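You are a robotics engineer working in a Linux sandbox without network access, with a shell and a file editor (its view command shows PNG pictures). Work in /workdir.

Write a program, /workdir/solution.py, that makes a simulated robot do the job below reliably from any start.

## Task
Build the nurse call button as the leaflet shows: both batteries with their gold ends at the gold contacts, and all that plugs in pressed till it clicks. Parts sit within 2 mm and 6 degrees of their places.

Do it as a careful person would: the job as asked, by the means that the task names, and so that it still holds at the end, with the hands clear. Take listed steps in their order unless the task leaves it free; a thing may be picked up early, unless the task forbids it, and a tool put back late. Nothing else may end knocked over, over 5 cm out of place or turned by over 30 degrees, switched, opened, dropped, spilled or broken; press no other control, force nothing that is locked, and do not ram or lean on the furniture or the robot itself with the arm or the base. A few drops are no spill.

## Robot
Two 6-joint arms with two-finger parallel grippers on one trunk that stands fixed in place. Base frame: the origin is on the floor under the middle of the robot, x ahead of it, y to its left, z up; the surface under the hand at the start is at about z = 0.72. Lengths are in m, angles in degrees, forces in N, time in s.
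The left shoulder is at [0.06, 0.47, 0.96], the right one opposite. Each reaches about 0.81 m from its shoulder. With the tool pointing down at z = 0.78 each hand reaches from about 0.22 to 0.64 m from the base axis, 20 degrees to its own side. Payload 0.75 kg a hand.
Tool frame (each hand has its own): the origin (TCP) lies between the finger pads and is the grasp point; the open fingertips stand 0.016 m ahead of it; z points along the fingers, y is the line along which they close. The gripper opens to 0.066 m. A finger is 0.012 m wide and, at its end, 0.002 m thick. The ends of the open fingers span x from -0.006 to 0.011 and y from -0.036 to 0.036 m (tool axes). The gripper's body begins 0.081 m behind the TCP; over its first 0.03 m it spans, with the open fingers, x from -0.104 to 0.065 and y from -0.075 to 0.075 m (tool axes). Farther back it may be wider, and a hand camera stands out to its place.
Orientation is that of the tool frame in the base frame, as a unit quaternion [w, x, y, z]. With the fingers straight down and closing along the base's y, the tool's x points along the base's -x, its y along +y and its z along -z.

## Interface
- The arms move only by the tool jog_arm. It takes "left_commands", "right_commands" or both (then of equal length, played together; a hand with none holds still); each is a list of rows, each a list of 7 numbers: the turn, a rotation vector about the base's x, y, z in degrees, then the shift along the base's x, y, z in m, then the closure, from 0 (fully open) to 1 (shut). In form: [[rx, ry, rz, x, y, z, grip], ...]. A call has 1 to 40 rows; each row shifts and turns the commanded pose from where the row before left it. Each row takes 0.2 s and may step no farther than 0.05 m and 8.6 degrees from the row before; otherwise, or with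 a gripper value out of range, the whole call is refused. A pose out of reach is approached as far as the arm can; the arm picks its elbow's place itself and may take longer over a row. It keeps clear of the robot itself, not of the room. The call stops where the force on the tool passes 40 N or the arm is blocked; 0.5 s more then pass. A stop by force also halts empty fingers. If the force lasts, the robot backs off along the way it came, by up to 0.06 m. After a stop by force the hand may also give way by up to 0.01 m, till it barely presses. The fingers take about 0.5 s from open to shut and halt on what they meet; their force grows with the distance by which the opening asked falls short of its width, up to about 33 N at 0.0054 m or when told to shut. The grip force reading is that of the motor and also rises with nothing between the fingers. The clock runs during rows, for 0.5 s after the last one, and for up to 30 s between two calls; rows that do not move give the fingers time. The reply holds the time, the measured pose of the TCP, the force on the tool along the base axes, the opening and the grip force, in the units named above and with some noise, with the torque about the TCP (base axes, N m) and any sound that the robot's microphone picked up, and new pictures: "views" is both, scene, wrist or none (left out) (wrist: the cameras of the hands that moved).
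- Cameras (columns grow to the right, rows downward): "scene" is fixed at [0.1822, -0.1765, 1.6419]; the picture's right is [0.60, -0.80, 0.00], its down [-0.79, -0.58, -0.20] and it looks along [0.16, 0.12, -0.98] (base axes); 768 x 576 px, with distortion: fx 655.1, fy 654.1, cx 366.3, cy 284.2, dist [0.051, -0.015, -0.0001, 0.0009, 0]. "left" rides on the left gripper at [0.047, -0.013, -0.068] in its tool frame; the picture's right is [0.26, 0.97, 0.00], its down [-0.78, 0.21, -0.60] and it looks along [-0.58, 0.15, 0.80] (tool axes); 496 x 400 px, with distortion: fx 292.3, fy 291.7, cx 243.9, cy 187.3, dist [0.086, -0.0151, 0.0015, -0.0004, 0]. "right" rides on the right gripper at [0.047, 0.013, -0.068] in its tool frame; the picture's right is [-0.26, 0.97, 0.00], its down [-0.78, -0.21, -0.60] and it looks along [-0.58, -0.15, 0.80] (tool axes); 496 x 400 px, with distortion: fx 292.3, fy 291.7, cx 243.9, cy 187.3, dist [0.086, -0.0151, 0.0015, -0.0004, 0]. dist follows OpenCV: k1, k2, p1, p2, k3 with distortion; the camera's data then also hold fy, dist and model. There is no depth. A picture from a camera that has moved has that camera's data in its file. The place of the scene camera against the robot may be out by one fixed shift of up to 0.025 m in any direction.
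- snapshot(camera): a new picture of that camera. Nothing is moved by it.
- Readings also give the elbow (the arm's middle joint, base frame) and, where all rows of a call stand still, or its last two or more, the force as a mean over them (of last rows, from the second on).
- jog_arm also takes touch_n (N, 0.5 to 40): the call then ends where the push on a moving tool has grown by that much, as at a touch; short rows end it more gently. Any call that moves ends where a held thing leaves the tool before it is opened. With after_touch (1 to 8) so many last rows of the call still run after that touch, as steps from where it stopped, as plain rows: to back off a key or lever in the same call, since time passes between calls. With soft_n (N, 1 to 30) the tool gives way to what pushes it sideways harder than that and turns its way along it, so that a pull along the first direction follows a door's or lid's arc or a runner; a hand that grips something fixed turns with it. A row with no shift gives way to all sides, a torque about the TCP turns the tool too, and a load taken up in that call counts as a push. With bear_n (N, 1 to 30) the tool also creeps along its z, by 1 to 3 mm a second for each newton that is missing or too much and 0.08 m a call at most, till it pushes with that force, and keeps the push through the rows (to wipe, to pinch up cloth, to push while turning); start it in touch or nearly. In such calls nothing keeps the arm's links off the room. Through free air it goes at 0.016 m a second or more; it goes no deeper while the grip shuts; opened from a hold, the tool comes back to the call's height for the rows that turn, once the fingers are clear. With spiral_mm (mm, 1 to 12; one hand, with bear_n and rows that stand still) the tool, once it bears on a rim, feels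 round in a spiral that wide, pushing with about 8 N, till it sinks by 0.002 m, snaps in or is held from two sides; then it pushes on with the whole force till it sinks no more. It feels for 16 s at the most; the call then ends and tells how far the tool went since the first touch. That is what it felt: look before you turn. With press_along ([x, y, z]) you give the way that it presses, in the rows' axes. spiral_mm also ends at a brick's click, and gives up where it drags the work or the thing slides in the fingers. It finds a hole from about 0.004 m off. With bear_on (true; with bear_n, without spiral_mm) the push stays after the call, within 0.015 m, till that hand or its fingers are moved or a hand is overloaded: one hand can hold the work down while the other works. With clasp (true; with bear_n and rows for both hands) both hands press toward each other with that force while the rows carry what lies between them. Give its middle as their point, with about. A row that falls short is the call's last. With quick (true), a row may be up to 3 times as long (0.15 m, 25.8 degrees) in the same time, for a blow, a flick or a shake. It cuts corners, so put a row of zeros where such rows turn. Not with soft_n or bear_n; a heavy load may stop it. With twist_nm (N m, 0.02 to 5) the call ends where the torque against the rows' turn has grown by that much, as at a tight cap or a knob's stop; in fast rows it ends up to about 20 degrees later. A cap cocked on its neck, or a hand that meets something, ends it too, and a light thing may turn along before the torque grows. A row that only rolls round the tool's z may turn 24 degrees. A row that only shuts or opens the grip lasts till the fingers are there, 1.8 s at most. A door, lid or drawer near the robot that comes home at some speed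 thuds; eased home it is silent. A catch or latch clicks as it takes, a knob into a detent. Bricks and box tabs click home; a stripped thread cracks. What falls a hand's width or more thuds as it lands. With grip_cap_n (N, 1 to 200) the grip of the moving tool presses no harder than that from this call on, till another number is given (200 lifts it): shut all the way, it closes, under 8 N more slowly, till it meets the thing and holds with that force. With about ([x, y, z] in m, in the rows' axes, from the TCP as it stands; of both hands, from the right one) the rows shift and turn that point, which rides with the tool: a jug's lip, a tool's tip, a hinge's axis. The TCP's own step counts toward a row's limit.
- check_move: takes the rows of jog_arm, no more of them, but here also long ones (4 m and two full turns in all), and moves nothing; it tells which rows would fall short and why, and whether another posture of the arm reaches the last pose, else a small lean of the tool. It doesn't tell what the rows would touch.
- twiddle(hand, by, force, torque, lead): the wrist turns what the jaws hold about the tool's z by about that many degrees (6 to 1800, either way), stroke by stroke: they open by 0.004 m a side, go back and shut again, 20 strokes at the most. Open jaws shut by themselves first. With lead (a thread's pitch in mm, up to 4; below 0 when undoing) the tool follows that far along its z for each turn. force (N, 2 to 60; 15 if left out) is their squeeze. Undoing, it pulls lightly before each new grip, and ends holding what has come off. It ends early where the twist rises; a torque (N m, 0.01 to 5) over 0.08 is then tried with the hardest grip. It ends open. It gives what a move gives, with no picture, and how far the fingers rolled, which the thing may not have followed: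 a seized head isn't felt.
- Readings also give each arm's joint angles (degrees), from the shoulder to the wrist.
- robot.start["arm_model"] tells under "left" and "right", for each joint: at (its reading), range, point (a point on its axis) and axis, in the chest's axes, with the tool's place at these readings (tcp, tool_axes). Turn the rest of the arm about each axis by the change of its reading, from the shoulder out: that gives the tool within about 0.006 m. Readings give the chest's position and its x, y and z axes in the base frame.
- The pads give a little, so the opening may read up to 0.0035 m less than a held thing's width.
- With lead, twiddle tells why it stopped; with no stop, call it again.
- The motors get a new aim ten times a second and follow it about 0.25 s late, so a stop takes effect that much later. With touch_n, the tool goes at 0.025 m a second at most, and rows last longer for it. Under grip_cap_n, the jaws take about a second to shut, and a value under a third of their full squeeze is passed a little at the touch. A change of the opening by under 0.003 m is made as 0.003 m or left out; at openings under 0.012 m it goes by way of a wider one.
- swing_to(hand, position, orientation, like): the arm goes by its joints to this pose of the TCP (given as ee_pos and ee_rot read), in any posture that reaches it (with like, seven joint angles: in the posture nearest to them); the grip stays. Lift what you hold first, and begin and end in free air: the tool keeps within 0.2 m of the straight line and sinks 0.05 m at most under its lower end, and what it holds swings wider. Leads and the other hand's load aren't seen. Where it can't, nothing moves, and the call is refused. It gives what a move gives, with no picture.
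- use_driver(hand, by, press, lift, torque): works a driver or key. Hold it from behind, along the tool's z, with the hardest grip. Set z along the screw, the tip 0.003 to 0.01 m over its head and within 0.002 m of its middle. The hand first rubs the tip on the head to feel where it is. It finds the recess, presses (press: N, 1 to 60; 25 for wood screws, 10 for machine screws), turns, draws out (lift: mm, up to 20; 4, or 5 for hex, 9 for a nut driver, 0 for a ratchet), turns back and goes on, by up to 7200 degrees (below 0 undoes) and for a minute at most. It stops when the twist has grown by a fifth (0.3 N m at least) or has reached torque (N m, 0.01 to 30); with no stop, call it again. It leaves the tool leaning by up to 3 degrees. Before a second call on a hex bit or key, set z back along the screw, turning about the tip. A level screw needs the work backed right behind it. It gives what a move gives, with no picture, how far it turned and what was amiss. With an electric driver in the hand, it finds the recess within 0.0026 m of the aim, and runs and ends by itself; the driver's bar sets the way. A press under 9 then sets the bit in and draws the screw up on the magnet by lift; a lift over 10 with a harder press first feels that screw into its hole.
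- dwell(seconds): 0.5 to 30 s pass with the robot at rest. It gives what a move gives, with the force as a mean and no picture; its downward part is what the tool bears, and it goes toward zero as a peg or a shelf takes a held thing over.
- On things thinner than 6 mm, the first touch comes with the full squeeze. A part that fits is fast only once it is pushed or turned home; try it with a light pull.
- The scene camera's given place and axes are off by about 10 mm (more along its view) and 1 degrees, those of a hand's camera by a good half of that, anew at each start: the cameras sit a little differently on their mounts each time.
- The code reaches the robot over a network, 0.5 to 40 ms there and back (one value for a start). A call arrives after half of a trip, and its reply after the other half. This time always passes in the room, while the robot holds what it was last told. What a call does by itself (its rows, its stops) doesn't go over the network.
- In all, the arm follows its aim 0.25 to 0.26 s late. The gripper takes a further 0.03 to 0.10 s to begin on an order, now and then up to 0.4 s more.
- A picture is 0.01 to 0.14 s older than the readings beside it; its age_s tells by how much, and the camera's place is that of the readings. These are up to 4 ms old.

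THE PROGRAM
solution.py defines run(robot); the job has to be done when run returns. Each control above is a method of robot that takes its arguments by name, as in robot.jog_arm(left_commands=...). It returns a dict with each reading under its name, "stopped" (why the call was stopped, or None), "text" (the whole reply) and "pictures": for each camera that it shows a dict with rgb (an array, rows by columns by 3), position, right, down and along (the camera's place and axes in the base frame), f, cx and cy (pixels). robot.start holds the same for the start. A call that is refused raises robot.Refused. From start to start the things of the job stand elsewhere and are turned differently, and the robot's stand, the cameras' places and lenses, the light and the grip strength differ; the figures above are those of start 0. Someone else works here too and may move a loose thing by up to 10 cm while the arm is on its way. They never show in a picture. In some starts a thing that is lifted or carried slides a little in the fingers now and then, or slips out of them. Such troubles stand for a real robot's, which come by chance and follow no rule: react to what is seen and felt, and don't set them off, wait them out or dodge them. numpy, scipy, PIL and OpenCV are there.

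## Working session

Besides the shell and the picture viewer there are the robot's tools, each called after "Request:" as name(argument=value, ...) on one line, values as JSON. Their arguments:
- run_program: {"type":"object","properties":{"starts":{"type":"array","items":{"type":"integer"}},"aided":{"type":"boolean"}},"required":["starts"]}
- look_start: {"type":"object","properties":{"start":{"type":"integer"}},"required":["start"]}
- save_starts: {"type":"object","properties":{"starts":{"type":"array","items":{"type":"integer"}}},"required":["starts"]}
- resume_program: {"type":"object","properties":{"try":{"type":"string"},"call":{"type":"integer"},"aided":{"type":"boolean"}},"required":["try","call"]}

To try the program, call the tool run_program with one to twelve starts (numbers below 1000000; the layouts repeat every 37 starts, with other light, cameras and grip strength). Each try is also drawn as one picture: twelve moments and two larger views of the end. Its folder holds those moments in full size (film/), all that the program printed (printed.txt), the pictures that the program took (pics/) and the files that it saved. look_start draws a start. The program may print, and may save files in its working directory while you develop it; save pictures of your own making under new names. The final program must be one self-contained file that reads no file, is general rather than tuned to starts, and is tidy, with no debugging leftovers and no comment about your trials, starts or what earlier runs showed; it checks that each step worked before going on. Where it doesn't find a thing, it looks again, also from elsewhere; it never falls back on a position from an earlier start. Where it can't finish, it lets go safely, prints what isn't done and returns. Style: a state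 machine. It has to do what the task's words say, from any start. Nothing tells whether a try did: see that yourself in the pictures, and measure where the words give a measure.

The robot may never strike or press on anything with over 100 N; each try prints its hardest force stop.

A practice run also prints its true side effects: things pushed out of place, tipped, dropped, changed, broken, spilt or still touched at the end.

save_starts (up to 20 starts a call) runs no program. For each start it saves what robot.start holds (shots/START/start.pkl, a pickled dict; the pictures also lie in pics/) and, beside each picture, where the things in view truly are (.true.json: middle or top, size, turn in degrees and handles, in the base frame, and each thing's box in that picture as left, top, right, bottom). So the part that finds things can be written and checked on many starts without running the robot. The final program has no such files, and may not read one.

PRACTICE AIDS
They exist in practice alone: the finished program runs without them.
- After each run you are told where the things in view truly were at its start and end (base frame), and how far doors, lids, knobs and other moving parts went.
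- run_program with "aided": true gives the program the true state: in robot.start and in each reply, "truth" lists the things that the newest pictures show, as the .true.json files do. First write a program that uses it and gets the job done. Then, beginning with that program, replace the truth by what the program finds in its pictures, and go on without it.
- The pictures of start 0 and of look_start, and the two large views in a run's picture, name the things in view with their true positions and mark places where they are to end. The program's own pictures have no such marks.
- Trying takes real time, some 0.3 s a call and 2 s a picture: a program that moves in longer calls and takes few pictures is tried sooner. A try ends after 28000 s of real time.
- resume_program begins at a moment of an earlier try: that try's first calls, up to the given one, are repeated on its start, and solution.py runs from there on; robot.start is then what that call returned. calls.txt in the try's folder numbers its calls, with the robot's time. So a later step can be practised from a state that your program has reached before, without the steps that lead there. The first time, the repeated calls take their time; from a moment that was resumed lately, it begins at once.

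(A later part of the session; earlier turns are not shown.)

```bash
cd /workdir && cat src/c_models.py src/g_parts.py src/h_scene.py
```

```text
# ---------------------------------------------------------------- the things of the job
# The work board's frame lies on its top under the middle of the nest: x runs toward the battery end, y toward the
# leaflet, z up. Each part's frame lies under the middle of its foot. Sizes are in mm.

PLATE, BOARD_TOP, COVER_TOP = 5.0, 2.0, 27.0
TABLE_HEIGHT, MAT_THICKNESS = 0.72, 9.0
MAT = [box("purple", 0, -50, (-MAT_THICKNESS, 0), 580, 270),
       box("table", 0, 540, (-40, -MAT_THICKNESS), 2000, 1500, MUTE), box("grey", 0, 0, (-740, -729), 5000, 5000, MUTE),
       box("purple", 0, 0, (0, 3), 182, 70, MUTE),
       box("purple", -185, 35, (0, 8), 70, 26, MUTE),
       *[box("purple", 165, y, (0, 4), 10, 3, MUTE) for y in (-43, -27, 27, 43)]]
MAT_BERTH = [box("purple", 0, -50, (-MAT_THICKNESS, 0), 585, 275)]
LEAFLET = [Solid(BOX, "white", (0, 0, 124), (420, 3, 326), turn=rot_x(-36 * DEG))]
LEAFLET_PLACE = np.array([0, 187, 0]) * MM
# The room that the hands keep out of: the leaflet with a margin, its stand, and the wall behind.
KEEP_OUT = [Solid(BOX, "white", (0, 0, 124) + rot_x(-36 * DEG) @ (0, 88, 0), (432, 200, 350), turn=rot_x(-36 * DEG)),
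            box("white", 0, 280, (-10, 800), 3000, 400)]


def back_solids():
    solids = [box("white", 0, 0, (PLATE - 0.6, PLATE - 0.3), 170, 58)]
    for y in (-12, 12):
        solids += [disc("white", x, y, (PLATE, 10), 8, MUTE) for x in (-73, 15)]
        solids.append(box("white", -29, y, (PLATE, 10), 8, 8, MUTE))
    solids += [disc("white", x, 12, (PLATE, 16), 3.6, MUTE) for x in (-73, 15)]
    solids += [box("white", x, y, (PLATE, 11), 8, 3, MUTE) for x in (-78, 78) for y in (-24, 24)]
    for y in (-12.5, 12.5):
        solids.append(box("black", 53, y, (PLATE, 9.3), 39.7, 9.7))
        solids += [box("white", x, y, (9.3, 9.4), length, width) for x, length, width in
                   ((46.5, 6, 1.6), (59, 6, 1.6), (59, 1.6, 6))]
        solids += [box("black", x, y + side * 8.95, (PLATE, 16.3), 5.6, 2.8) for x in (38, 68) for side in (-1, 1)]
        solids.append(box("gold", 80.2, y, (PLATE, 20.1), 2.4, 10))
        solids.append(box("grey", 25.8, y, (PLATE, 20.1), 2.4, 10, MUTE))
    return solids


def board_solids():
    top = BOARD_TOP
    post, ink = (top, top + 6), (top, top + 0.01)
    return [box("green", 0, 0, (0, top), 100, 36),
            *[disc("hole", x, 12, (top, top + 0.05), 4.6) for x in (-44, 44)],
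            disc("gold", -35, 0, post, 5, MUTE), disc("white", -35, 0, ink, 15, DRAWN),
            disc("gold", -11, 0, post, 7, MUTE), disc("white", -11, 0, ink, 18, DRAWN),
            box("gold", 17, 0, post, 6, 6, MUTE), box("white", 17, 0, ink, 16, 16, DRAWN),
            box("gold", 40.5, -5, post, 4, 12, MUTE), box("white", 40.5, -5, ink, 14, 24, DRAWN)]


def rod(colour, x, diameter):
    return Solid(CYLINDER, colour, ((x[0] + x[1]) / 2, 0, 0), (diameter, diameter, x[1] - x[0]), turn=rot_y(90 * DEG))


BACK, BOARD = back_solids(), board_solids()
LAMP = [disc("white", 0, 0, (0, 10), 12.7), dome("cream", 10.2, 4, 8.3), disc("hole", 0, 0, (-0.05, 0), 6.5)]
LAMP_IN_HAND = [disc("white", 0, 0, (0, 10), 12.7, SHINY), dome("cream", 10.2, 4, 8.3, MUTE)]
BUZZER = [disc("glossy", 0, 0, (0, 11.7), 15.7), disc("grey", 0, 0, (11.7, 11.75), 2.8)]
SWITCH = [box("blue", 0, 0, (0, 11), 14, 14), disc("black", 0, 0, (11, 13.7), 6.3)]
RADIO = [box("grey", 0, 0, (0, 12), 12, 20, SHINY)]
BATTERY = [rod("blue", (-25, 10.1), 13.8), rod("gold", (10.1, 25), 13.8)]
COVER = [box("white", 0, 0, (0, COVER_TOP - 0.7), 170, 57.7),
         disc("hole", -12, 0, (COVER_TOP - 2.4, COVER_TOP), 24.5, HOLLOW),
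         disc("hole", -64.4, 0, (COVER_TOP - 2.4, COVER_TOP), 12.1, HOLLOW)]
LENS = [disc("red", 0, 0, (0, 5.4), 12), disc("red", 0, 0, (5.4, 13.9), 17.75), dome("red", 13.9, 3.1, 17.65)]
KEY = [disc("orange", 0, 0, (0, 6.8), 22.6), disc("orange", 0, 0, (6.8, 15.3), 35.55), dome("orange", 15.3, 1.7, 35.45)]


# ---------------------------------------------------------------- the hand, in its tool frame

WIDEST = 0.066
FINGERTIP = np.array([3.5, 0, 16]) * MM
FINGER_SECTIONS = np.array([  # z; x from, to; y from, to beyond half the opening
    (16, -1.5, 8.45, -0.08, 1.57), (-14, -12.2, 14.5, 2.9, 14.8), (-56, -28, 33, 6.5, 30)])
HAND_BODY = [box("black", -4, 0, (-108, -75), 52, 150, MUTE), box("black", -78, 0, (-135, -86), 50, 50, MUTE),
             box("black", 52, 0, (-92, -64), 28, 52, MUTE), box("black", 0, 0, (-250, -115), 75, 85, MUTE)]
HAND_BOUNDS = [box("black", 2.5, 0, (0, 16), 17, 72), box("black", -19.5, 0, (-111, -81), 169, 150)]

# The robot's own platform, in the base frame: the hands must keep ahead of it or above it.
PLATFORM_FRONT, PLATFORM_TOP = 0.178, 0.872
PLATFORM = [box("grey", -30, 0, (780, 855), 400, 1200, MUTE)]


def finger_solids(opening):
    solids = []
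    for side in (-1, 1):
        for k, style in enumerate((PLAIN, MUTE)):
            corners = [(section[1 + i], side * (opening / MM / 2 + section[3 + j]), section[0])
                       for i in (0, 1) for j in (0, 1) for section in FINGER_SECTIONS[k:k + 2]]
            solids.append(wedge("black", np.array(corners), style))
    return solids


# ---------------------------------------------------------------- the parts, their places and how to hold them

class Grip:
    """A way to hold a part: the tool's pose in the part's frame, its fingertips `depth` beyond `point` (mm)."""

    def __init__(self, width, point, turn, depth, cost):
        self.tool = pose(np.array(point) * MM - turn @ (FINGERTIP - UP * depth * MM), turn)
        self.width, self.cost = width * MM, cost


def grips(width, point, yaws=(0,), lean=171, depth=0.0, cost=0.0, least=0):
    """Grips that close across the part's side, leaning from `least` to `lean` degrees from its axis."""
    pitches = [pitch * DEG for pitch in range(-lean, lean + 1, 9) if abs(pitch) >= least]
    return [Grip(width, point, rot_z(yaw * DEG) @ rot_y(pitch) @ DOWN, max(depth, 2 * abs(np.sin(pitch))), cost)
            for yaw in yaws for pitch in pitches]


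def side_grips(width, height, yaws=(0,), depth=0.0):
    """Grips about the middle of an upright part's side, and higher ones for a leaning hand that is short of room."""
    higher = grips(width, (0, 0, height + 2), yaws, 54, cost=3, least=18)
    return grips(width, (0, 0, height), yaws, depth=depth) + higher


def end_grips(height, yaws=(0,)):
    """Grips that close on the part's top and foot."""
    return [Grip(height, (0, 0, height / 2), rot_z(yaw * DEG) @ rot_x(roll * DEG) @ DOWN, depth, cost)
            for yaw in yaws for roll in (-90, 90) for depth, cost in ((2, 1.5), (0.5, 5))]


def presses(part, x):
    """The tool's poses, in the part's frame, that set the lowest edges of both fingertips on its top at x."""
    top = 1 - cast([(part.solids, pose())], np.array([x, part.straddle / 2, 1]), -UP[None])[0][0]
    return np.array([pose((x, 0, top), rot_z(yaw * DEG) @ rot_y(pitch * DEG) @ DOWN)
                     @ pose((3.5 * MM * np.clip(pitch / 12, -1, 1), 0, 0) - FINGERTIP)
                     for yaw in range(0, 360, 15) for pitch in range(-54, 55, 9)])


def turns(count, rot=rot_z):
    return np.array([pose(turn=rot(2 * np.pi * k / count)) for k in range(count)])


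def tilted_turns(angles, alike):
    """For each angle, the turns that tilt a part by it and that differ by more than the part's `alike` turns."""
    known = np.zeros((0, 9))
    for angle in angles:
        fresh = []
        for R in (spin @ rot(angle * DEG) for rot in (rot_x, rot_y) for spin in turns(24)[:, :3, :3]):
            if not len(known) or (known @ R.ravel()).max() < 1 + 2 * np.cos(8 * DEG):
                fresh.append(R)
                known = np.vstack([known, (R @ alike[..., :3, :3]).reshape(-1, 9)])
        yield angle, fresh


class Thing:
    """Something on the table. A part has its place in a host, the turns that leave it the same and its grips, and:

    entry     how far above its place it first meets the host, and from where on it stands there by itself (mm)
    clicks    whether it clicks in
    topples   whether it may lie otherwise than upright
    rolls     by how many degrees the jaws may stand askew to its flat sides
    straddle  how far apart the fingertips are that press it home (mm)
    in_hand   its solids as they show between the fingers
    lends     the grips by which its host can be taken once it is in
    """

    def __init__(self, name, solids, host=None, place=(0, 0, 0), alike=turns(1), holds=(), entry=(0, 0), clicks=True,
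                 topples=True, rolls=(), straddle=8, in_hand=None, lends=()):
        self.name, self.solids, self.host, self.alike, self.grips = name, solids, host, alike, holds
        self.place, (self.entry, self.steady) = pose(np.array(place) * MM), np.array(entry) * MM
        self.clicks, self.topples, self.rolls = clicks, topples, rolls
        self.straddle, self.in_hand, self.lends = straddle * MM, in_hand or solids, lends
        self.points = skin(solids, 4 * MM) if holds else skin(solids[:1], 40 * MM)
        self.centre = (self.points.min(0) + self.points.max(0)) / 2
        self.radius = norm(self.points - self.centre).max()
        self.paints = sorted({solid.paint for solid in solids[:2] if solid.style in (PLAIN, SHINY)} - {PAINT["hole"]})
        self.shiny = solids[0].style == SHINY
        self.known = self.sure = self.sought = self.seated = self.clicked = self.doubted = False
        self.flat, self.holder, self.leads, self.missed_at, self.unseen, self.setbacks = True, None, [], [], 1.0, 0


def job_things():
    """The work board, the leaflet, the back, and the parts in the leaflet's order."""
    top, on_post = BOARD_TOP, (6, 4.3)
    mat = Thing("work board", MAT)
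    back = Thing("back", BACK, mat)
    board_grips = [grip for x in (-24, -12, 0, 12, 24) for grip in grips(36, (x, 0, 1), (0, 180), 45, 3, (x / 25) ** 2)]
    board_grips += grips(7, (-11, 0, 5), range(0, 360, 15), lean=45, depth=1, cost=2)
    board_grips += grips(6, (17, 0, 5), range(0, 360, 90), 45, 1, 2.5)
    board_grips += grips(12, (40.5, -5, 5), (0, 180), 45, 1, 4)
    board = Thing("circuit board", BOARD, back, (-29, 0, 10), turns(1), board_grips, (6, 3),
                  clicks=False, topples=False, rolls=(4,))
    cover_grips = [grip for x in range(-54, 55, 18) for grip in grips(58, (x, 0, 19), (0, 180), 45, 2, (x / 25) ** 2)]
    cover = Thing("cover", COVER, back, (0, 0, PLATE), turns(1), cover_grips, (16, 4.5), topples=False, rolls=(5, 9))
    battery_grips = grips(14, (0, 0, 0), (0, 180), 72, 2) + grips(50, (0, 0, 0), (90, 270), 0, 3, 2)
    for x in (-12, 0, 12):
        battery_grips += grips(14, (x, 0, 2), (0, 180), 54, cost=3 + abs(x) / 6, least=27)
    return [
        mat, Thing("leaflet", LEAFLET, mat), back, board,
        Thing("buzzer", BUZZER, board, (-11, 0, top), turns(24), side_grips(16, 6) + end_grips(12), on_post,
              lends=grips(16, (-11, 0, top + 6), range(0, 360, 15), lean=45, cost=2)),
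        Thing("lamp", LAMP, board, (-35, 0, top), turns(24), side_grips(13, 5) + end_grips(14), on_post,
              straddle=4.5, in_hand=LAMP_IN_HAND),
        Thing("radio", RADIO, board, (40.5, -5, top), turns(2),
              side_grips(20, 6) + side_grips(12, 6, (90,)) + end_grips(12, range(0, 180, 15)), on_post, rolls=(5, 9)),
        Thing("switch", SWITCH, board, (17, 0, top), turns(4),
              side_grips(14, 5.5) + end_grips(14, range(0, 90, 15)), on_post, rolls=(5, 9)),
        *[Thing("battery", BATTERY, back, (53, y, 16), turns(36, rot_x), battery_grips, (11.5, 4.5),
                topples=False, straddle=4.5) for y in (12.5, -12.5)],
        cover,
        Thing("lens", LENS, cover, (-64.3, 0, COVER_TOP - 5), turns(24),
              side_grips(18, 10, depth=0.5) + end_grips(17), (5, 3.3)),
        Thing("key", KEY, cover, (-12, 0, COVER_TOP - 5), turns(24),
              side_grips(36, 11, depth=0.5) + end_grips(17), (5, 3.3))]


# ---------------------------------------------------------------- keeping track of the scene

class Scene:
    """Where the things are. A loose thing's pose is kept in the base frame, a held one's in its hand's, and one
    that is fast in its host goes with the host."""

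    def __init__(self, rig):
        self.rig, self.belief = rig, rig.belief
        self.things = job_things()
        self.mat, self.leaflet, self.back, *self.parts = self.things
        self.leaflet.place = pose(LEAFLET_PLACE)

    def fast(self, thing):
        return thing is self.leaflet or thing.seated and thing.clicks

    def pose(self, thing):
        if self.fast(thing):
            return self.seat(thing)
        return thing.holder.tool() @ self.belief.value[thing] if thing.holder else self.belief.value[thing]

    def keys(self, thing):
        return self.keys(thing.host) if self.fast(thing) else [thing] + (thing.holder.keys[:-1] if thing.holder else [])

    def seat(self, part):
        return self.pose(part.host) @ part.place

    def centre(self, thing):
        return apply(self.pose(thing), thing.centre)

    def loose(self):
        return [part for part in self.parts if not part.seated and not part.holder]

    def bodies(self, *without):
        return [(t.solids, self.pose(t)) for t in self.things if t.known and t not in without] + [(PLATFORM, pose())]

    def obstacles(self, *without):
        margins = [(KEEP_OUT, self.pose(self.leaflet)), (MAT_BERTH, self.pose(self.mat))]
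        return self.bodies(self.leaflet, *without) + margins

    def begin(self, mat):
        self.belief.define(self.mat, lambda: mat, [], spread((16, 16, 3), (0.1, 0.1, 1.5)))
        self.mat.known = self.leaflet.known = True
        self.put(self.back, mat, spread((0.7, 0.7, 0.1), (0.1, 0.1, 0.5)))

    def put(self, thing, T, noise, on=None):
        """Takes the thing to lie at T, as surely as `noise` says against the thing `on` which it rests."""
        on = on or self.mat
        local = inv(self.pose(on)) @ T
        self.let_go(thing)
        self.belief.define(thing, lambda: self.pose(on) @ local, self.keys(on), noise)
        thing.known = True

    def take(self, arm, part, grip):
        """The part is now between the fingers, which have centred it and more or less turned it to face them."""
        self.belief.define(part, lambda: inv(arm.tool()) @ self.pose(part), arm.keys[:-1] + [part], 0)
        tips = grip.tool @ pose(FINGERTIP)
        held = self.belief.value[part] @ tips
        step = gap(pose(FINGERTIP), held) * (0, 1, 0, 0.6, 0, 1)
        self.belief.value[part] = nudge(held, step) @ inv(tips)
        self.belief.loosen(part, spread(0, (step[3] / DEG, 0, 0)))
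        part.holder, arm.held = arm, part
        self.slide(part, 1)

    def slide(self, part, amount):
        """Allows for the held part having slid or turned between the fingers, by about `amount` millimetres."""
        H = self.belief.value[part]
        lever = np.eye(6)
        lever[:3, 3:] = np.cross(np.eye(3), H[:3, 3] - FINGERTIP).T
        self.belief.loosen(part, lever @ spread((0.8, 0.25, 1), (0.3, 0.7, 0.4)) @ lever.T * amount ** 2)

    def let_go(self, part):
        if part.holder:
            self.belief.define(part, lambda: self.pose(part), self.keys(part), 0)
            part.holder.held = part.holder = None

    def jostle(self):
        """Allows for the work having shifted under a push."""
        for thing in (self.mat, self.back, self.parts[0]):
            if thing.known and not thing.holder:
                self.belief.loosen(thing, spread((0.8, 0.8, 0.03), (0.02, 0.02, 0.25)))

    def view(self, arm, picture=None):
        view = View(picture or self.rig.call("snapshot", camera=arm.side)["pictures"][arm.side])
        view.arm, view.camera = arm, arm.camera()
        view.fingers = finger_solids(arm.gap)
        if arm.calibrations < 3 and arm.opening == WIDEST:
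            arm.calibrations += self.calibrate(view)
        view.hide([(view.fingers, arm.tool())])
        return view

    def look(self, arm, tries=3):
        """A new picture, tied to the work board, the back and the large parts on it."""
        view = self.view(arm)
        marks = [self.mat, self.back] + [part for part in self.parts if part.seated and part.radius > 0.04]
        fits = [self.track(view, thing, tries) for thing in marks]
        for thing, result in zip(marks, fits):
            thing.doubted |= not thing.clicks and result.expected >= 60 and result.support < 0.3
        view.tied = any(result.good for result in fits)
        view.local = inv(self.pose(self.mat)) @ view.camera
        return view

    def survey(self, arm, tries=4):
        """The same, made ready for finding parts by their colours."""
        view = self.look(arm, tries)
        arm.purple = view.read_colours(self.bodies(), arm.purple)
        return view

    def measure(self, view, solids, others, locate, keys, tries, least, floor=0.15):
        """Fits solids to the picture, whose pose `locate` gives from the keys, and learns from it if they are there."""
        arm = view.arm
        camera = view.camera = arm.camera()
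        frame, H = self.belief.linearise(lambda: camera @ inv(arm.camera()) @ locate(), {*arm.keys, *keys})
        doubt = H @ self.belief.cov @ H.T + spread(floor, 0.15)
        prior = np.linalg.inv(doubt)
        points = apply(frame @ solids[0].frame, CUBE * solids[0].half)
        draws = np.random.default_rng(0).multivariate_normal(np.zeros(6), doubt, max(tries, 8))
        blur = np.median([norm(view.project(apply(nudge(frame, d) @ inv(frame), points)) - view.project(points))
                          for d in draws])
        reaches = [reach for reach in (24, 14, 8) if reach < 4 * blur + 1] + [5, 3, 2]
        best = Fit(frame)
        for k in range(tries):
            result = fit(view, solids, others, frame, prior, reaches, start=nudge(frame, 1.5 * draws[k] * (k > 0)))
            best = max(best, result, key=lambda option: option.merit)
            if k >= blur - 4 and (best.support > 0.8 or not best.expected):
                break
        step = gap(best.frame, frame)
        best.surprise = np.sqrt(step @ prior @ step)
        plain = best.support > 0.75 and best.found > 50
        enough = best.support >= (least if best.surprise < 2 else max(least, 0.5)) and best.found >= 10
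        best.good = enough and (best.surprise < 6 or plain)
        if best.good:
            if best.surprise > 4:
                self.belief.doubt(H, step, prior)
            pull = best.information @ step + (prior @ step if best.surprise <= 4 else 0)
            self.belief.update(H, best.information, pull, spread(floor, 0.15))
            view.camera = arm.camera()
        return best

    def track(self, view, thing, tries=6, least=0.5, glare=False):
        solids = thing.in_hand if thing.holder else thing.solids
        solids = in_glare(solids) if glare else solids
        solids, own, floor = (MAT + BACK[:1], self.back, 0.8) if thing is self.mat else (solids, thing, 0.15)
        others = self.bodies(thing, own) + [(view.fingers, view.arm.tool())]
        return self.measure(view, solids, others, lambda: self.pose(thing), self.keys(thing), tries, least, floor)

    def calibrate(self, view):
        """Finds how the camera sits on its hand from the outlines of the open fingers."""
        arm = view.arm
        backdrop = [([box("table", 0, 0, (300, 310), 3000, 3000)], arm.camera())]
        return self.measure(view, view.fingers, backdrop, arm.tool, [], tries=40, least=0.75).good
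```

```bash
cd /workdir && cat src/i_find.py; cat t64.py; cat t60.py; cat build.sh; cat devlog.py
```

```text
# ---------------------------------------------------------------- finding things

FIELD, CELL = np.array([[-360, -216], [360, 124]]) * MM, 2 * MM
FIELD_GRID = np.stack(np.meshgrid(*[np.arange(low, high, CELL) for low, high in FIELD.T], [0.0]), -1)[:, :, 0]
ALONG_LEAFLET = np.arange(-0.29, 0.29, CELL)
PATCH_HALF, EDGE_LEVEL, EDGE_WEIGHT = 32, 0.08, 3.0
PATCH_GRID = np.stack(np.meshgrid(*[np.arange(-PATCH_HALF, PATCH_HALF + 1.0)] * 2, [1]), -1)[:, :, 0]
FAINT, LIKELY, CONFIRMED, PROMISING, FOUND, SURE, CERTAIN = 0.35, 0.55, 0.6, 0.7, 0.85, 1.1, 1.5
SPINS_OF_RADIO = pose(RADIO[0].frame[:3, 3]) @ turns(4, rot_y) @ pose(-RADIO[0].frame[:3, 3])


def find_work_board(view):
    """The work board's frame from a picture of the whole table, as the place where a rectangle of its size is
    most purple against its surroundings; None if its edges are not there."""
    height, cell = TABLE_HEIGHT + MAT_THICKNESS * MM, 5 * MM
    purple = np.clip(tints(view.rgb)[..., 1:].sum(2), -0.2, 0.6)
    grid = np.stack([*np.meshgrid(*[np.arange(-0.7, 0.7, cell)] * 2), np.zeros((280, 280))], -1)
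    inner = np.rint(2 * MAT[0].half[:2] / cell).astype(int)
    best, middle = -np.inf, None
    for yaw in np.arange(-180, 0, 2.5) * DEG:
        frame = pose((0.4, 0, height), rot_z(yaw))
        flat = view.sample(view.project(apply(frame, grid)), purple)
        within, around = [cv2.boxFilter(flat, -1, tuple(size), normalize=False) for size in (inner, inner + 16)]
        score = 2 * within - around - np.median(flat) * (2 * inner.prod() - (inner + 16).prod())
        if score.max() > best:
            best, middle = score.max(), frame @ pose(grid.reshape(-1, 3)[score.argmax()])
    frame = middle @ pose(-MAT[0].frame[:3, 3] * (1, 1, 0))
    result = fit(view, MAT, [], frame, np.linalg.inv(spread(15, (1, 1, 3))), (14, 8, 5, 3))
    level = pose((*result.frame[:2, 3], height), rot_z(np.arctan2(result.frame[1, 0], result.frame[0, 0])))
    return level if result.support > 0.4 else None


def leaflet_votes(scene, view):
    """How much the picture speaks for paper rather than table at each place along the leaflet's foot."""
    sheet = scene.pose(scene.mat) @ pose(LEAFLET_PLACE) @ LEAFLET[0].frame
    points = apply(sheet, np.stack(np.meshgrid(ALONG_LEAFLET, 0, np.arange(-0.14, -0.09, 0.005)), -1)[0])
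    seen = view.sees(points.reshape(-1, 3), []).reshape(points.shape[:2])
    return ((view.sample(view.project(points), view.unlike[PAINT["table"]]) - 0.5) * seen).mean(1)


def place_leaflet(scene, votes):
    shifts = np.arange(-0.06, 0.06, CELL)
    fits = (np.abs(ALONG_LEAFLET - shifts[:, None]) < LEAFLET[0].half[0]) @ votes - np.abs(shifts)
    scene.leaflet.place = pose(LEAFLET_PLACE + (shifts[fits.argmax()], 0, 0))


class Ground:
    """How high the known things stand above the work board's top, over the field where parts may lie."""

    def __init__(self, scene, *without):
        self.frame = scene.pose(scene.mat)
        eye = apply(self.frame, 100 * UP)
        ways = apply(self.frame, FIELD_GRID).reshape(-1, 3) - eye
        depth = cast(scene.bodies(scene.leaflet, *without)[:-1], eye, unit(ways))[0]
        self.height = np.maximum(norm(ways) - depth, -MAT_THICKNESS * MM).reshape(FIELD_GRID.shape[:2])

    def cells(self, points):
        cells = np.rint((apply(inv(self.frame), points)[:, :2] - FIELD[0]) / CELL).astype(int)
        return tuple(np.clip(cells[:, ::-1], 0, np.array(self.height.shape) - 1).T)

    def under(self, points):
        return self.height[self.cells(points)] + self.frame[2, 3]

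    def rest(self, part, centre, turn):
        """How high the middle of a part that is so turned comes to lie, and whether the ground is level there."""
        offsets = (part.points - part.centre) @ turn.T
        inner, outer = self.under(centre + offsets * 0.6), self.under(centre + offsets + 4 * MM * unit(offsets))
        return (inner - offsets[:, 2]).max(), np.ptp(outer) < 2 * MM


def attitudes(part):
    """The different ways in which a part may lie: its turns, how unusual they are, and whether it lies on a face."""
    ways = {0: 0, 12: 0.3}
    if part.topples:
        ways = {0: 0, 90: 0.15, 26: 0.25, 64: 0.3} | ({45: 0.25} if part.shiny else {180: 0.15, 118: 0.3, 152: 0.3})
    alike = SPINS_OF_RADIO @ part.alike[:, None] if part.shiny else part.alike
    return [(choices, ways[angle], angle % 90 == 0) for angle, choices in tilted_turns(ways, alike)]


def doubled(x, y):
    """Directions with their angles doubled, which makes opposite ones the same."""
    return np.stack([x * x - y * y, 2 * x * y], -1)


class Patch:
    """The piece of a picture round a spot, seen square on: how much each pixel speaks for each of the part's paints,
    and which way its edges run."""

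    def __init__(self, scene, view, part, spot):
        view.camera = scene.pose(scene.mat) @ view.local
        self.view, self.part, self.eye = view, part, view.camera[:3, 3]
        self.others = scene.bodies(part) + [(view.fingers, view.camera @ inv(scene.belief.value[view.arm.mount]))]
        far, self.aim = norm(spot - self.eye), unit(spot - self.eye)
        self.pitch = (1.3 * part.radius + 14 * MM) / PATCH_HALF
        side = unit(np.cross(self.aim, view.camera[:3, 1])) * self.pitch / far
        self.axes = np.array([side, np.cross(self.aim, side), self.aim])
        self.rays = unit(PATCH_GRID @ self.axes).reshape(-1, 3)
        pixels = view.project(self.eye + self.rays)
        depth, behind = cast(self.others, self.eye, self.rays)
        self.free = view.shows(pixels, 0) & (depth > far - part.radius - 10 * MM)
        self.gain = np.maximum(view.evidence(pixels, behind), -0.3 if part.shiny else -1) * self.free
        self.far, self.ring = far, 2 * np.pi * part.radius * view.focal[0] / far / 3
        self.mass, self.girth = self.votes(3).sum(), 2 * np.pi * part.radius / self.pitch / 1.5
        scale = self.pitch / far * view.focal[0]
        logs = np.log(cv2.GaussianBlur(view.rgb, (0, 0), 0.5 * max(scale, 1)) + 12)
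        logs = view.sample(pixels.reshape(*PATCH_GRID.shape[:2], 2), logs)
        edges = doubled(*np.gradient(logs, axis=(1, 0))).sum(2) / min(scale, 1) ** 2
        edges *= (self.free.reshape(edges.shape[:2]) / (norm(edges) + EDGE_LEVEL ** 2))[..., None]
        layers = np.c_[self.gain[part.paints].T, edges.reshape(-1, 2)]
        self.layers = layers.astype(np.float32).reshape(*edges.shape[:2], -1)

    def votes(self, margin):
        """How much each pixel speaks for the part, as far as it would reach from the aim, and `margin` mm more."""
        near = norm(self.rays - self.aim) < (self.part.radius + margin * MM) / self.far
        return np.maximum(self.gain[self.part.paints].max(0) - 0.15, 0) * near

    def centred(self):
        """The same patch, aimed at the middle of the pixels that speak for the part."""
        patch = copy.copy(self)
        for margin in (10, 8, 6, 4, 3, 3):
            votes = patch.votes(margin)
            patch.aim, patch.mass = unit(votes @ self.rays + 1e-6 * patch.aim), votes.sum()
        return patch

    def place(self, points):
        """Where points lie in the patch."""
        ways = (points - self.eye) @ np.linalg.inv(self.axes)
        return ways[..., :2] / ways[..., 2:]

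    def edges(self, T):
        """The rows and columns that the part's edges at T run through, and their doubled normals."""
        points, tangents = plain_outline(self.part.solids, T, self.eye, 1.5 * self.pitch)
        places = self.place(points)
        columns, rows = np.clip(np.rint(places).astype(int) + PATCH_HALF, 0, 2 * PATCH_HALF).T
        return rows, columns, -doubled(*unit(self.place(points + MM * tangents) - places).T)

    def match(self, T, reach=0.0):
        """Slides the part's picture at T by up to `reach`; returns the best score for filling the pixels that speak
        for it and for lying along edges, and the ray that the part's middle is then on."""
        paint = cast([(self.part.solids, T)], self.eye, self.rays)[1]
        covered, template = (paint >= 0) & self.free, np.zeros_like(self.layers)
        filling = (paint[covered, None] == self.part.paints) * 2 / (covered.sum() + self.mass + 20)
        template.reshape(len(paint), -1)[covered, :-2] = filling
        rows, columns, normals = self.edges(T)
        np.add.at(template[..., -2:], (rows, columns), normals * EDGE_WEIGHT / (len(rows) + self.girth))
        n = int(reach / self.pitch) + 1
        scores = cv2.matchTemplate(np.pad(self.layers, ((n, n), (n, n), (0, 0))), template, cv2.TM_CCORR)
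        _, score, _, shift = cv2.minMaxLoc(scores)
        return score, unit(np.r_[self.place(apply(T, self.part.centre)) + shift - n, 1] @ self.axes)

    def detail(self, T):
        """How well the edges show that lie inside the part's outline at T; they tell its top from its foot."""
        covered = (cast([(self.part.solids, T)], self.eye, self.rays)[1] >= 0).reshape(self.layers.shape[:2])
        rows, columns, normals = self.edges(T)
        inner = cv2.erode(covered.astype(np.uint8), np.ones((5, 5)), borderValue=0)[rows, columns] > 0
        shown = max((self.layers[rows[inner] + i, columns[inner] + j, -2:] * normals[inner]).sum()
                    for i in (-1, 0, 1) for j in (-1, 0, 1))
        return (2 * shown - 0.25 * inner.sum()) / self.girth


def plain_outline(solids, T, eye, spacing):
    """Points and tangents on those edges of a part at T that the part itself does not hide."""
    found = []
    for solid in (solid for solid in solids if solid.style in (PLAIN, SHINY, HOLLOW)):
        frame, (points, tangents) = T @ solid.frame, outline(solid, apply(inv(T), eye), spacing)
        found.append(np.c_[apply(frame, points * solid.half), unit(tangents * solid.half) @ frame[:3, :3].T])
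    points, tangents = np.hsplit(np.vstack(found), 2)
    seen = cast([(solids, T)], eye, unit(points - eye))[0] > norm(points - eye) - 2 * MM
    return points[seen], tangents[seen]


def crossing(eyes, rays, height, weight):
    """The point nearest to these lines of sight, drawn toward the given height."""
    across = np.eye(3) - rays[:, :, None] * rays[:, None]
    pull = np.einsum("nij,nj->i", across, eyes) + weight * height * UP
    return np.linalg.solve(across.sum(0) + weight * np.outer(UP, UP), pull)


class Guess:
    """One way in which a part may lie at a spot. Its merit tells how well that explains the pictures, its rank how
    it stands against other ways to lie there."""

    def __init__(self, patches, ground, spot, turn, oddness, flat):
        self.patches, self.oddness, self.flat = patches, oddness, flat
        self.part = part = patches[0].part
        eyes, rays = np.array([(patch.eye, patch.aim) for patch in patches]).swapaxes(0, 1)
        for reach in (None, 0.5 * part.radius + 5 * MM, 1.2 * MM):
            height, level = ground.rest(part, spot, turn)
            self.sure = level and flat
            spot = crossing(eyes, rays, height, 9 if self.sure else 0.05)
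            self.pose = pose(spot - turn @ part.centre, turn)
            if reach:
                scores, rays = map(np.array, zip(*[patch.match(self.pose, reach) for patch in patches]))
        self.merit = self.rank = scores.mean()

    def centre(self):
        return apply(self.pose, self.part.centre)

    def noise(self, shift, yaw):
        lean = (0.7 if self.sure else 3) if self.flat else 10
        return spread((shift, shift, 0.5 if self.sure else 3), (lean, lean, yaw))

    def refine(self):
        """Fits the outline to one picture after the other, and rates the guess by edges and colours together."""
        part = self.part
        prior, scores, self.poses = np.linalg.inv(self.noise(3 + part.radius / MM / 8, 10)), [], []
        for patch in self.patches:
            result = fit(patch.view, part.solids, patch.others, self.pose, prior, (8, 5, 3, 3))
            self.pose, prior = result.frame, np.linalg.inv(np.linalg.inv(prior + result.information) + spread(0.9, 0.4))
            scores.append(0.6 * (result.agreement / max(patch.ring, 10) + patch.match(self.pose)[0]) - 0.2)
            self.poses.append(self.pose)
        self.merit = self.rank = np.mean(scores) - self.oddness / len(scores)
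        if part.topples and not part.shiny:
            self.rank += np.mean([patch.detail(T) for patch, T in zip(self.patches, self.poses)])
        return self

    def face_socket(self):
        """The radio's four long faces have the same outline: turns it so that its foot is the face that shows a
        dark socket, or else the lowest one that no picture shows to be blank."""
        signs = [sum(socket_sign(patch.view, T @ spin) for patch, T in zip(self.patches, self.poses))
                 for spin in SPINS_OF_RADIO]
        options = self.pose @ SPINS_OF_RADIO
        self.pose = options[np.argmax(signs + 0.2 * options[:, 2, 2])]


def socket_sign(view, T):
    """From -1 to 1, how much a picture speaks for a socket in the foot of a radio at T: by a dark dip both along
    and across that face."""
    facing = -unit(view.camera[:3, 3] - T[:3, 3]) @ T[:3, 2]
    x, y = np.meshgrid(np.arange(-4.5, 4.6, 0.5), np.arange(-8.5, 8.6, 0.5))
    pixels = view.project(apply(T, np.stack([x, y, 0 * x], -1) * MM))
    if facing < 0.3 or not view.shows(pixels).all():
        return 0
    level = np.log(view.sample(pixels).mean(2) + 8)
    lines = level[8:-8].mean(0), level[:, 6:-6].mean(1)
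    dips = [min(line[:4].max(), line[-4:].max()) - line[3:-3].min() for line in lines]
    return np.clip(min(dips) / 0.15 - 1, -1, 1) * min(facing / 0.6, 1)


def identify(scene, part, views, spot):
    """The best guess at how the part lies near the spot, or None if its colours are not there."""
    plain = [Patch(scene, view, part, spot) for view in views]
    centred = [patch.centred() for patch in plain]
    drifted = any(norm(a.aim - b.aim) * a.far > 0.5 * part.radius for a, b in zip(plain, centred))
    options = [[patch for patch in patches if patch.mass > 16] for patches in [centred, plain][:1 + drifted]]
    if not any(options):
        return None
    ground, chosen = Ground(scene, part, *[other for other in scene.loose() if other.topples]), []
    for patches, (choices, *kind) in itertools.product(filter(None, options), attitudes(part)):
        guesses = ranked(Guess(patches, ground, spot, turn, *kind) for turn in choices)
        chosen += [guess.refine() for guess in guesses[:len(patches) + 1 if part.topples else 4]]
    best = ranked(guess.refine() for guess in ranked(chosen)[:4])[0]
    if part.shiny:
        best.face_socket()
    return best


def ranked(guesses):
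    return sorted(guesses, key=lambda guess: -guess.rank)


def locate(scene, part, views, spot, least, share=0):
    """Looks for the part near the spot, and takes it to lie there if the pictures bear that out and show that
    share of it. Even a faint likeness is kept as a lead."""
    guess = identify(scene, part, views, spot)
    if not guess or guess.merit < FAINT:
        return False
    part.leads.append((min(guess.merit, SURE), guess.pose))
    if guess.merit < least or views[0].shows(views[0].project(apply(guess.pose, part.points))).mean() < share:
        return False
    if len(views) > 1 and guess.merit < SURE:
        guess = max([guess, *rivals(scene, views, guess)], key=lambda option: option.merit)
    scene.put(guess.part, guess.pose, guess.noise(2, 4))
    guess.part.flat, guess.part.sure = guess.flat, guess.sure and guess.merit > SURE
    return guess.part is part


def rivals(scene, views, guess):
    """The guesses that it is another small part which lies in the very same place."""
    guess.part.known, spot = False, guess.centre()
    others = [identify(scene, part, views, spot) for part in scene.loose() if part.topples and part is not guess.part]
    return [other for other in others if other and norm(other.centre() - spot) < 8 * MM]


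def sightings(scene, view, part, unexplained):
    """The spots where the picture shows the part's colours although nothing known has them there."""
    grid = apply(scene.pose(scene.mat), FIELD_GRID + UP * part.centre[2])
    pixels = view.project(grid)
    flat = view.sample((pixels - 0.5) / 2, unexplained[part.paints].max(0).clip(0, 1)) * view.shows(pixels, 0)
    ahead = (grid - view.camera[:3, 3]) @ view.camera[:3, 2] > 0
    score = cv2.GaussianBlur(flat * ahead, (0, 0), part.radius / CELL / 2)
    spots = []
    while score.max() > 0.12 and len(spots) < 3:
        spots.append(grid.reshape(-1, 3)[score.argmax()])
        score[norm(grid - spots[-1]) < 2 * part.radius + 5 * MM] = 0
    return spots


def vain_looks(part, spot):
    """How often the part has been looked for in vain at this spot."""
    return sum(norm((spot - looked)[:, :2]).min() < 0.012 for looked in part.missed_at)


def best_lead(scene, part, least=FAINT):
    """The pose of the part's best likeness that no other thing explains. A look in vain only weakens a lead, for a
    part may have lain in the hand's shadow."""
    others, best = scene.bodies(part, scene.mat), None
    for merit, T in part.leads:
        spot = apply(T, part.centre)
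        merit *= 0.62 ** vain_looks(part, spot)
        if merit > least and distances(others, spot[None])[0] > 3 * MM:
            least, best = merit, T
    return best


def review(scene, view, settled=None):
    """Brings the loose parts up to date with a picture: those that should show in it, and those that do so anew.
    The `settled` part is left as it is."""
    view.hide([(view.fingers, view.arm.tool()), (LEAFLET, scene.pose(scene.leaflet))])
    parts = sorted((part for part in scene.loose() if part is not settled), key=lambda part: (part.shiny, -part.radius))
    for part in [part for part in parts if part.known]:
        centre = scene.centre(part)
        if view.sees(centre + 0.6 * part.radius * np.c_[CUBE[::2, :2], np.zeros(4)], scene.bodies(part)).all():
            part.known = locate(scene, part, [view], centre, LIKELY)
            if part.known:
                parts.remove(part)
    unexplained = None
    for part in sorted(parts, key=lambda part: part.known):
        if unexplained is None:
            pixels, _, behind = view.render(scene.bodies())
            unexplained = view.evidence(pixels, behind)
        for spot in sightings(scene, view, part, unexplained):
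            least = CERTAIN if part.known else SURE if vain_looks(part, spot) else FOUND
            if locate(scene, part, [view], spot, least, 0.8):
                unexplained = None
                break
from har import *
import dev
def guesses(run,k,show=True):
    r=load(run)[1][k]; job,sc=scene_for(run,r); part=sc.things[r['part']]; V=[view_for(run,job,*v) for v in r['views']]; spot=r['spot']
    G=[]; old=Guess.refine
    def rf(self):
        old(self); 
        if self not in G: G.append(self)
        return self
    Guess.refine=rf; best=identify(sc,part,V,spot); Guess.refine=old
    G=ranked(G); pick=[]
    for g in G:
        if all(abs(tilt(g.pose)-tilt(h.pose))>25*DEG for h in pick): pick.append(g)
    ims=[]
    for g in pick[:3]:
        print('  tilt %.0f z %.1f merit %.2f rank %.2f'%(tilt(g.pose)/DEG,apply(inv(sc.pose(sc.mat)),g.centre())[2]/MM,g.merit,g.rank),'detail',np.array([p.detail(T) for p,T in zip(g.patches,g.poses)]),'match',np.array([p.match(T)[0] for p,T in zip(g.patches,g.poses)]))
    for g in pick[:2]:
        for p,T in zip(g.patches,g.poses): ims.append(label(crop(p.view,g.centre(),.03,200,((part.solids,T),p.others)),'v%d t%.0f'%(p.view.n,tilt(T)/DEG)))
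    return ims
if __name__=='__main__':
    ims=[]
    for k in sys.argv[2:]: print(k); ims+=guesses(sys.argv[1],int(k))
    sheet(ims,6)
from har import *
import multiprocessing as mp
NM=[t.name for t in job_things()]; RAD=[t.radius for t in job_things()]
def cases():
    out=[]; rng=np.random.default_rng(0)
    for run in [r for r in RUNS if r>='030' and os.path.exists(f'runs/{r}/shots.pkl')]:
        try: S,I=load(run)
        except Exception as e: continue
        per={}
        for k,r in enumerate(I):
            name=NM[r['part']]
            if name not in r['truth'] or 'back' not in r['truth'] or 2 not in r['poses'] or name in('cover','circuit board'): continue
            b=r['truth']['back'][0]; U=pose((*b['centre'][:2],.729),rot_z(b['yaw']*DEG)); M=r['poses'][2]@inv(U)
            t=min(r['truth'][name],key=lambda t:norm(apply(M,t['centre'])-r['spot'])); c=apply(M,t['centre']); d=norm((c-r['spot'])[:2]); rad=RAD[r['part']]
            cm=apply(inv(r['poses'][0]),c); far=norm(cm-r['views'][0][1][:3,3])
            off=abs(cm[0])>.285 or not -.180<cm[1]<.080
            if d<.008+.4*rad:
                kind=('tab' if off else 'mat')+('3' if len(r['views'])>1 else 'N' if far<.175+rad else 'F')
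            elif d>.03+rad and r['merit'] and r['merit']>.3 and name in('lamp','radio'): kind='false'
            else: continue
            per.setdefault((name,kind),[]).append((run,k,name,kind,c,t['tilt']))
        for (name,kind),L in per.items():
            n=8 if kind.startswith('tab') else 1 if kind=='false' else int(rng.random()<(.3 if name in('lamp','radio') else .05))
            out+=[L[i] for i in sorted(rng.permutation(len(L))[:n])]
        import har; har._runs.clear()
    return out
def work(c):
    run,k,name,kind,true,tl=c; r=load(run)[1][k]; job,sc=scene_for(run,r); p=sc.things[r['part']]
    V=[view_for(run,job,*v) for v in r['views']]; t=time.process_time(); g=identify(sc,p,V,r['spot']); t=time.process_time()-t
    if g is None: return c,None,None,None,t,None
    e=(apply(g.pose,p.centre)-true)/MM; a=tilt(g.pose)/DEG
    da=0 if name=='battery' else abs(a-tl) if name!='radio' or len(V)>1 else min(abs(a%90-tl%90),90-abs(a%90-tl%90))
    return c,g.merit,e,da,t,g.pose
def report(R_):
    for name in dict.fromkeys(NM):
        line=[]
        for kind in ('matF','matN','mat3','tabF','tabN','tab3','false'):
            L=[r for r in R_ if r[0][2:4]==(name,kind)]
            if not L: continue
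            m=np.array([-1 if r[1] is None else r[1] for r in L])
            if kind=='false': line.append('false n%d >.35:%d >.55:%d >.85:%d'%(len(L),(m>.35).sum(),(m>.55).sum(),(m>.85).sum())); continue
            ok=sum(r[1] is not None and norm(r[2][:2])<3.5 and abs(r[2][2])<4 and r[3]<12 for r in L)
            line.append('%s %d/%d m%.2f,%.2f,%.2f'%(kind,ok,len(L),*np.percentile(m,(5,20,50))))
        if line: print(name[:7].ljust(7),' | '.join(line))
if __name__=='__main__':
    if not os.path.exists('t60c.pkl'): pickle.dump(cases(),open('t60c.pkl','wb'))
    C=pickle.load(open('t60c.pkl','rb')); C=[c for c in C if len(sys.argv)<3 or c[2] in sys.argv[2:] or c[3][:3] in sys.argv[2:]]
    print(len(C),flush=True)
    with mp.Pool(2) as P: R_=P.map(work,C,8)
    pickle.dump(R_,open(f't60_{sys.argv[1]}.pkl','wb')); report(R_)
#!/bin/bash
cd /workdir; cat src/[a-y]_*.py devlog.py "$@" > solution.py; python -m py_compile solution.py && echo built


# ======== development only
import pickle,time,traceback,copy
np.set_printoptions(precision=1,suppress=True,linewidth=200)
LOG=open('log.txt','w'); SHOTS=[]; IDS=[]; STATE={'calls':0,'clock':0,'truth':{},'t0':time.time(),'setbacks':[]}
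NAMES={'circuit board':'circuit board','round buzzer':'buzzer','signal lamp':'lamp','radio module':'radio','push switch':'switch','battery cell':'battery','call unit cover':'cover','lamp lens':'lens','round call key':'key','call unit back':'back','call button leaflet':'leaflet'}
def log(*a): builtins.print("%4.0f"%STATE["clock"],*a,file=LOG,flush=True)
import builtins
def print(*a):
    log('PRINT',*a)
    if not a[0].startswith('Setback'): builtins.print(*a)
    else: STATE['setbacks'].append(a[0])
def g6(A,B):
    g=gap(A,B); return f'{g[:3]/MM} {g[3:]/DEG}'
_call=Rig.call
def call(self,control,**k):
    r=_call(self,control,**k); STATE['calls']+=1; STATE['clock']=r.get('clock',STATE['clock']); STATE['reply']=r
    if r.get('stopped') or r.get('heard') or 'out of reach' in r.get('text',''): log('   #%d'%STATE['calls'],r.get('stopped'),r.get('heard'),[l[:200] for l in r['text'].split('\n') if 'out of reach' in l])
    T=r.get('truth') or []
    for n in {t['name'] for t in T}: STATE['truth'][NAMES.get(n,n)]=[{k:v for k,v in t.items() if k!='box'} for t in T if t['name']==n]
    return r
Rig.call=call
def vs_truth(sc,part,T=None):
    tr=STATE['truth']; T=sc.pose(part) if T is None else T; c=apply(inv(sc.pose(sc.back)),apply(T,part.centre)); M=inv(sc.pose(sc.back))@T
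    s='U%s tilt %.0f yaw %.0f'%(c/MM,tilt(M)/DEG,np.arctan2(M[1,0],M[0,0])/DEG)
    if part.name in tr and 'back' in tr:
        b=tr['back'][0]; U=pose((*b['centre'][:2],.729),rot_z(b['yaw']*DEG)); t=min(tr[part.name],key=lambda t:norm(apply(inv(U),t['centre'])-c))
        s+=' | err %s tilt %s yaw %.0f'%((c-apply(inv(U),t['centre']))/MM,t['tilt'],(t['yaw']-b['yaw']+180)%360-180)
    return s
def snap(sc): return dict(poses={i:sc.pose(t) for i,t in enumerate(sc.things) if t.known},seated=[i for i,t in enumerate(sc.things) if t.seated])
_view=Scene.view
def view(self,arm,picture=None):
    v=_view(self,arm,picture); v.n=len(SHOTS); SHOTS.append(dict(call=STATE['calls'] if picture is None else 0,side=arm.side,gap=arm.gap,joints=arm.joints,camera=v.camera,tool=arm.tool(),fits=[],purple=arm.purple,truth=dict(STATE['truth']),**snap(self))); return v
Scene.view=view
_cal=Scene.calibrate
def cal(self,view):
    g=_cal(self,view); log('   fingers',view.arm.side,g); return g
Scene.calibrate=cal
_track=Scene.track
def track(self,view,thing,*a,**k):
    T=self.pose(thing); f=_track(self,view,thing,*a,**k); s=SHOTS[view.n]
    s.update(camera=view.camera,tool=view.arm.tool(),**snap(self)); s['fits'].append((self.things.index(thing),f.good,f.support))
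    if f.expected: log('   v%d %s'%(view.n,thing.name),'ok' if f.good else 'BAD','%d/%d s%.1f'%(f.found,f.expected,f.surprise),g6(f.frame,T))
    return f
Scene.track=track
_identify=identify
def identify(scene,part,views,spot):
    t=time.process_time(); g=_identify(scene,part,views,spot)
    IDS.append(dict(part=scene.things.index(part),views=[(v.n,v.local) for v in views],spot=spot,truth=dict(STATE['truth']),merit=g and g.merit,pose=g and g.pose,**snap(scene)))
    log('    id%d'%(len(IDS)-1),part.name,[v.n for v in views],'none' if g is None else 'merit %.2f odd %.2f sure %d %s'%(g.merit,g.oddness,g.sure,vs_truth(scene,part,g.pose)),'%.1fs'%(time.process_time()-t)); return g
_settle=Arm.settle
def settle(self,T,*a,**k):
    e0=apply(T,FINGERTIP)-apply(self.tool(),FINGERTIP); c=STATE['calls']; m=_settle(self,T,*a,**k); log('   settle',e0/MM,'->',m/MM,gap(T,self.tool())[3:]/DEG,STATE['calls']-c); return m
Arm.settle=settle
_press=Arm.press
def press(self,T,height,forces,done,*a):
    it=iter(forces)
    def d(h):
        log('     push',next(it,None),g6(self.tool()@pose(FINGERTIP),T@pose(FINGERTIP)),'F',np.array(STATE['reply'][self.side+'_force']),'gap %.1f'%(self.gap/MM)); return len(h) and done(h)
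    h=_press(self,T,height,forces,d,*a); d([]); return h
Arm.press=press
def story(pl):
    if not pl.steps: return '--'
    o=[]
    for k in range(len(pl.steps)):
        tb,h,p=pl.steps[k]
        if tb.choice[h,p] is None: o.append('held'); continue
        arm,g,T,play=pl.step(k); a=norm(rotvec(play))/DEG
        o.append((arm.side[0]+'w%.0f:'%(g.width/MM) if k%2==0 else '>')+'%d'%round(lean(T@g.tool@play)/DEG)+('~%d'%round(a) if a>1 else '')+('t%d'%round(tilt(T)/DEG) if k%2 and tilt(T)>2*DEG else '')+' '*(k%2))
    return ''.join(o)+'cost %.1f'%pl.cost
_plan=Plan.__init__
def plan_(self,*a):
    t=time.process_time(); _plan(self,*a); log('   plan',story(self),'%.1fs'%(time.process_time()-t))
Plan.__init__=plan_
def wrap(name):
    f=getattr(Job,name)
    def g(self):
        p=self.part; log('==' if name in('next_part','finish') else '-',name,p and p.name,self.arm.side,'#%d'%STATE['calls'],'cpu %.0f'%time.process_time(),vs_truth(self.scene,p) if p and p.known and name in('decide','deliver') else '',np.array(self.offset())/(MM,MM,DEG,DEG) if name=='decide' else '',g6(self.scene.belief.value[p]@self.grip.tool@pose(FINGERTIP),pose(FINGERTIP)) if p and p.holder else ''); return f(self)
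    setattr(Job,name,g)
for n in 'get_ready find_board survey next_part search examine decide plan pick deliver put_away set_down approach straighten inspect insert withdraw press check recover finish'.split(): wrap(n)
def dump():
    pickle.dump((SHOTS,IDS),open('shots.pkl','wb')); m='calls %d pics %d real %.0f cpu %.0f setbacks %d'%(STATE['calls'],len(SHOTS),time.time()-STATE['t0'],time.process_time(),len(STATE['setbacks'])); log(m); builtins.print(m)
def run(robot):
    try: Job(robot).run()
    except Exception: log(traceback.format_exc()); builtins.print('CRASH',traceback.format_exc()[-300:])
    dump()
```

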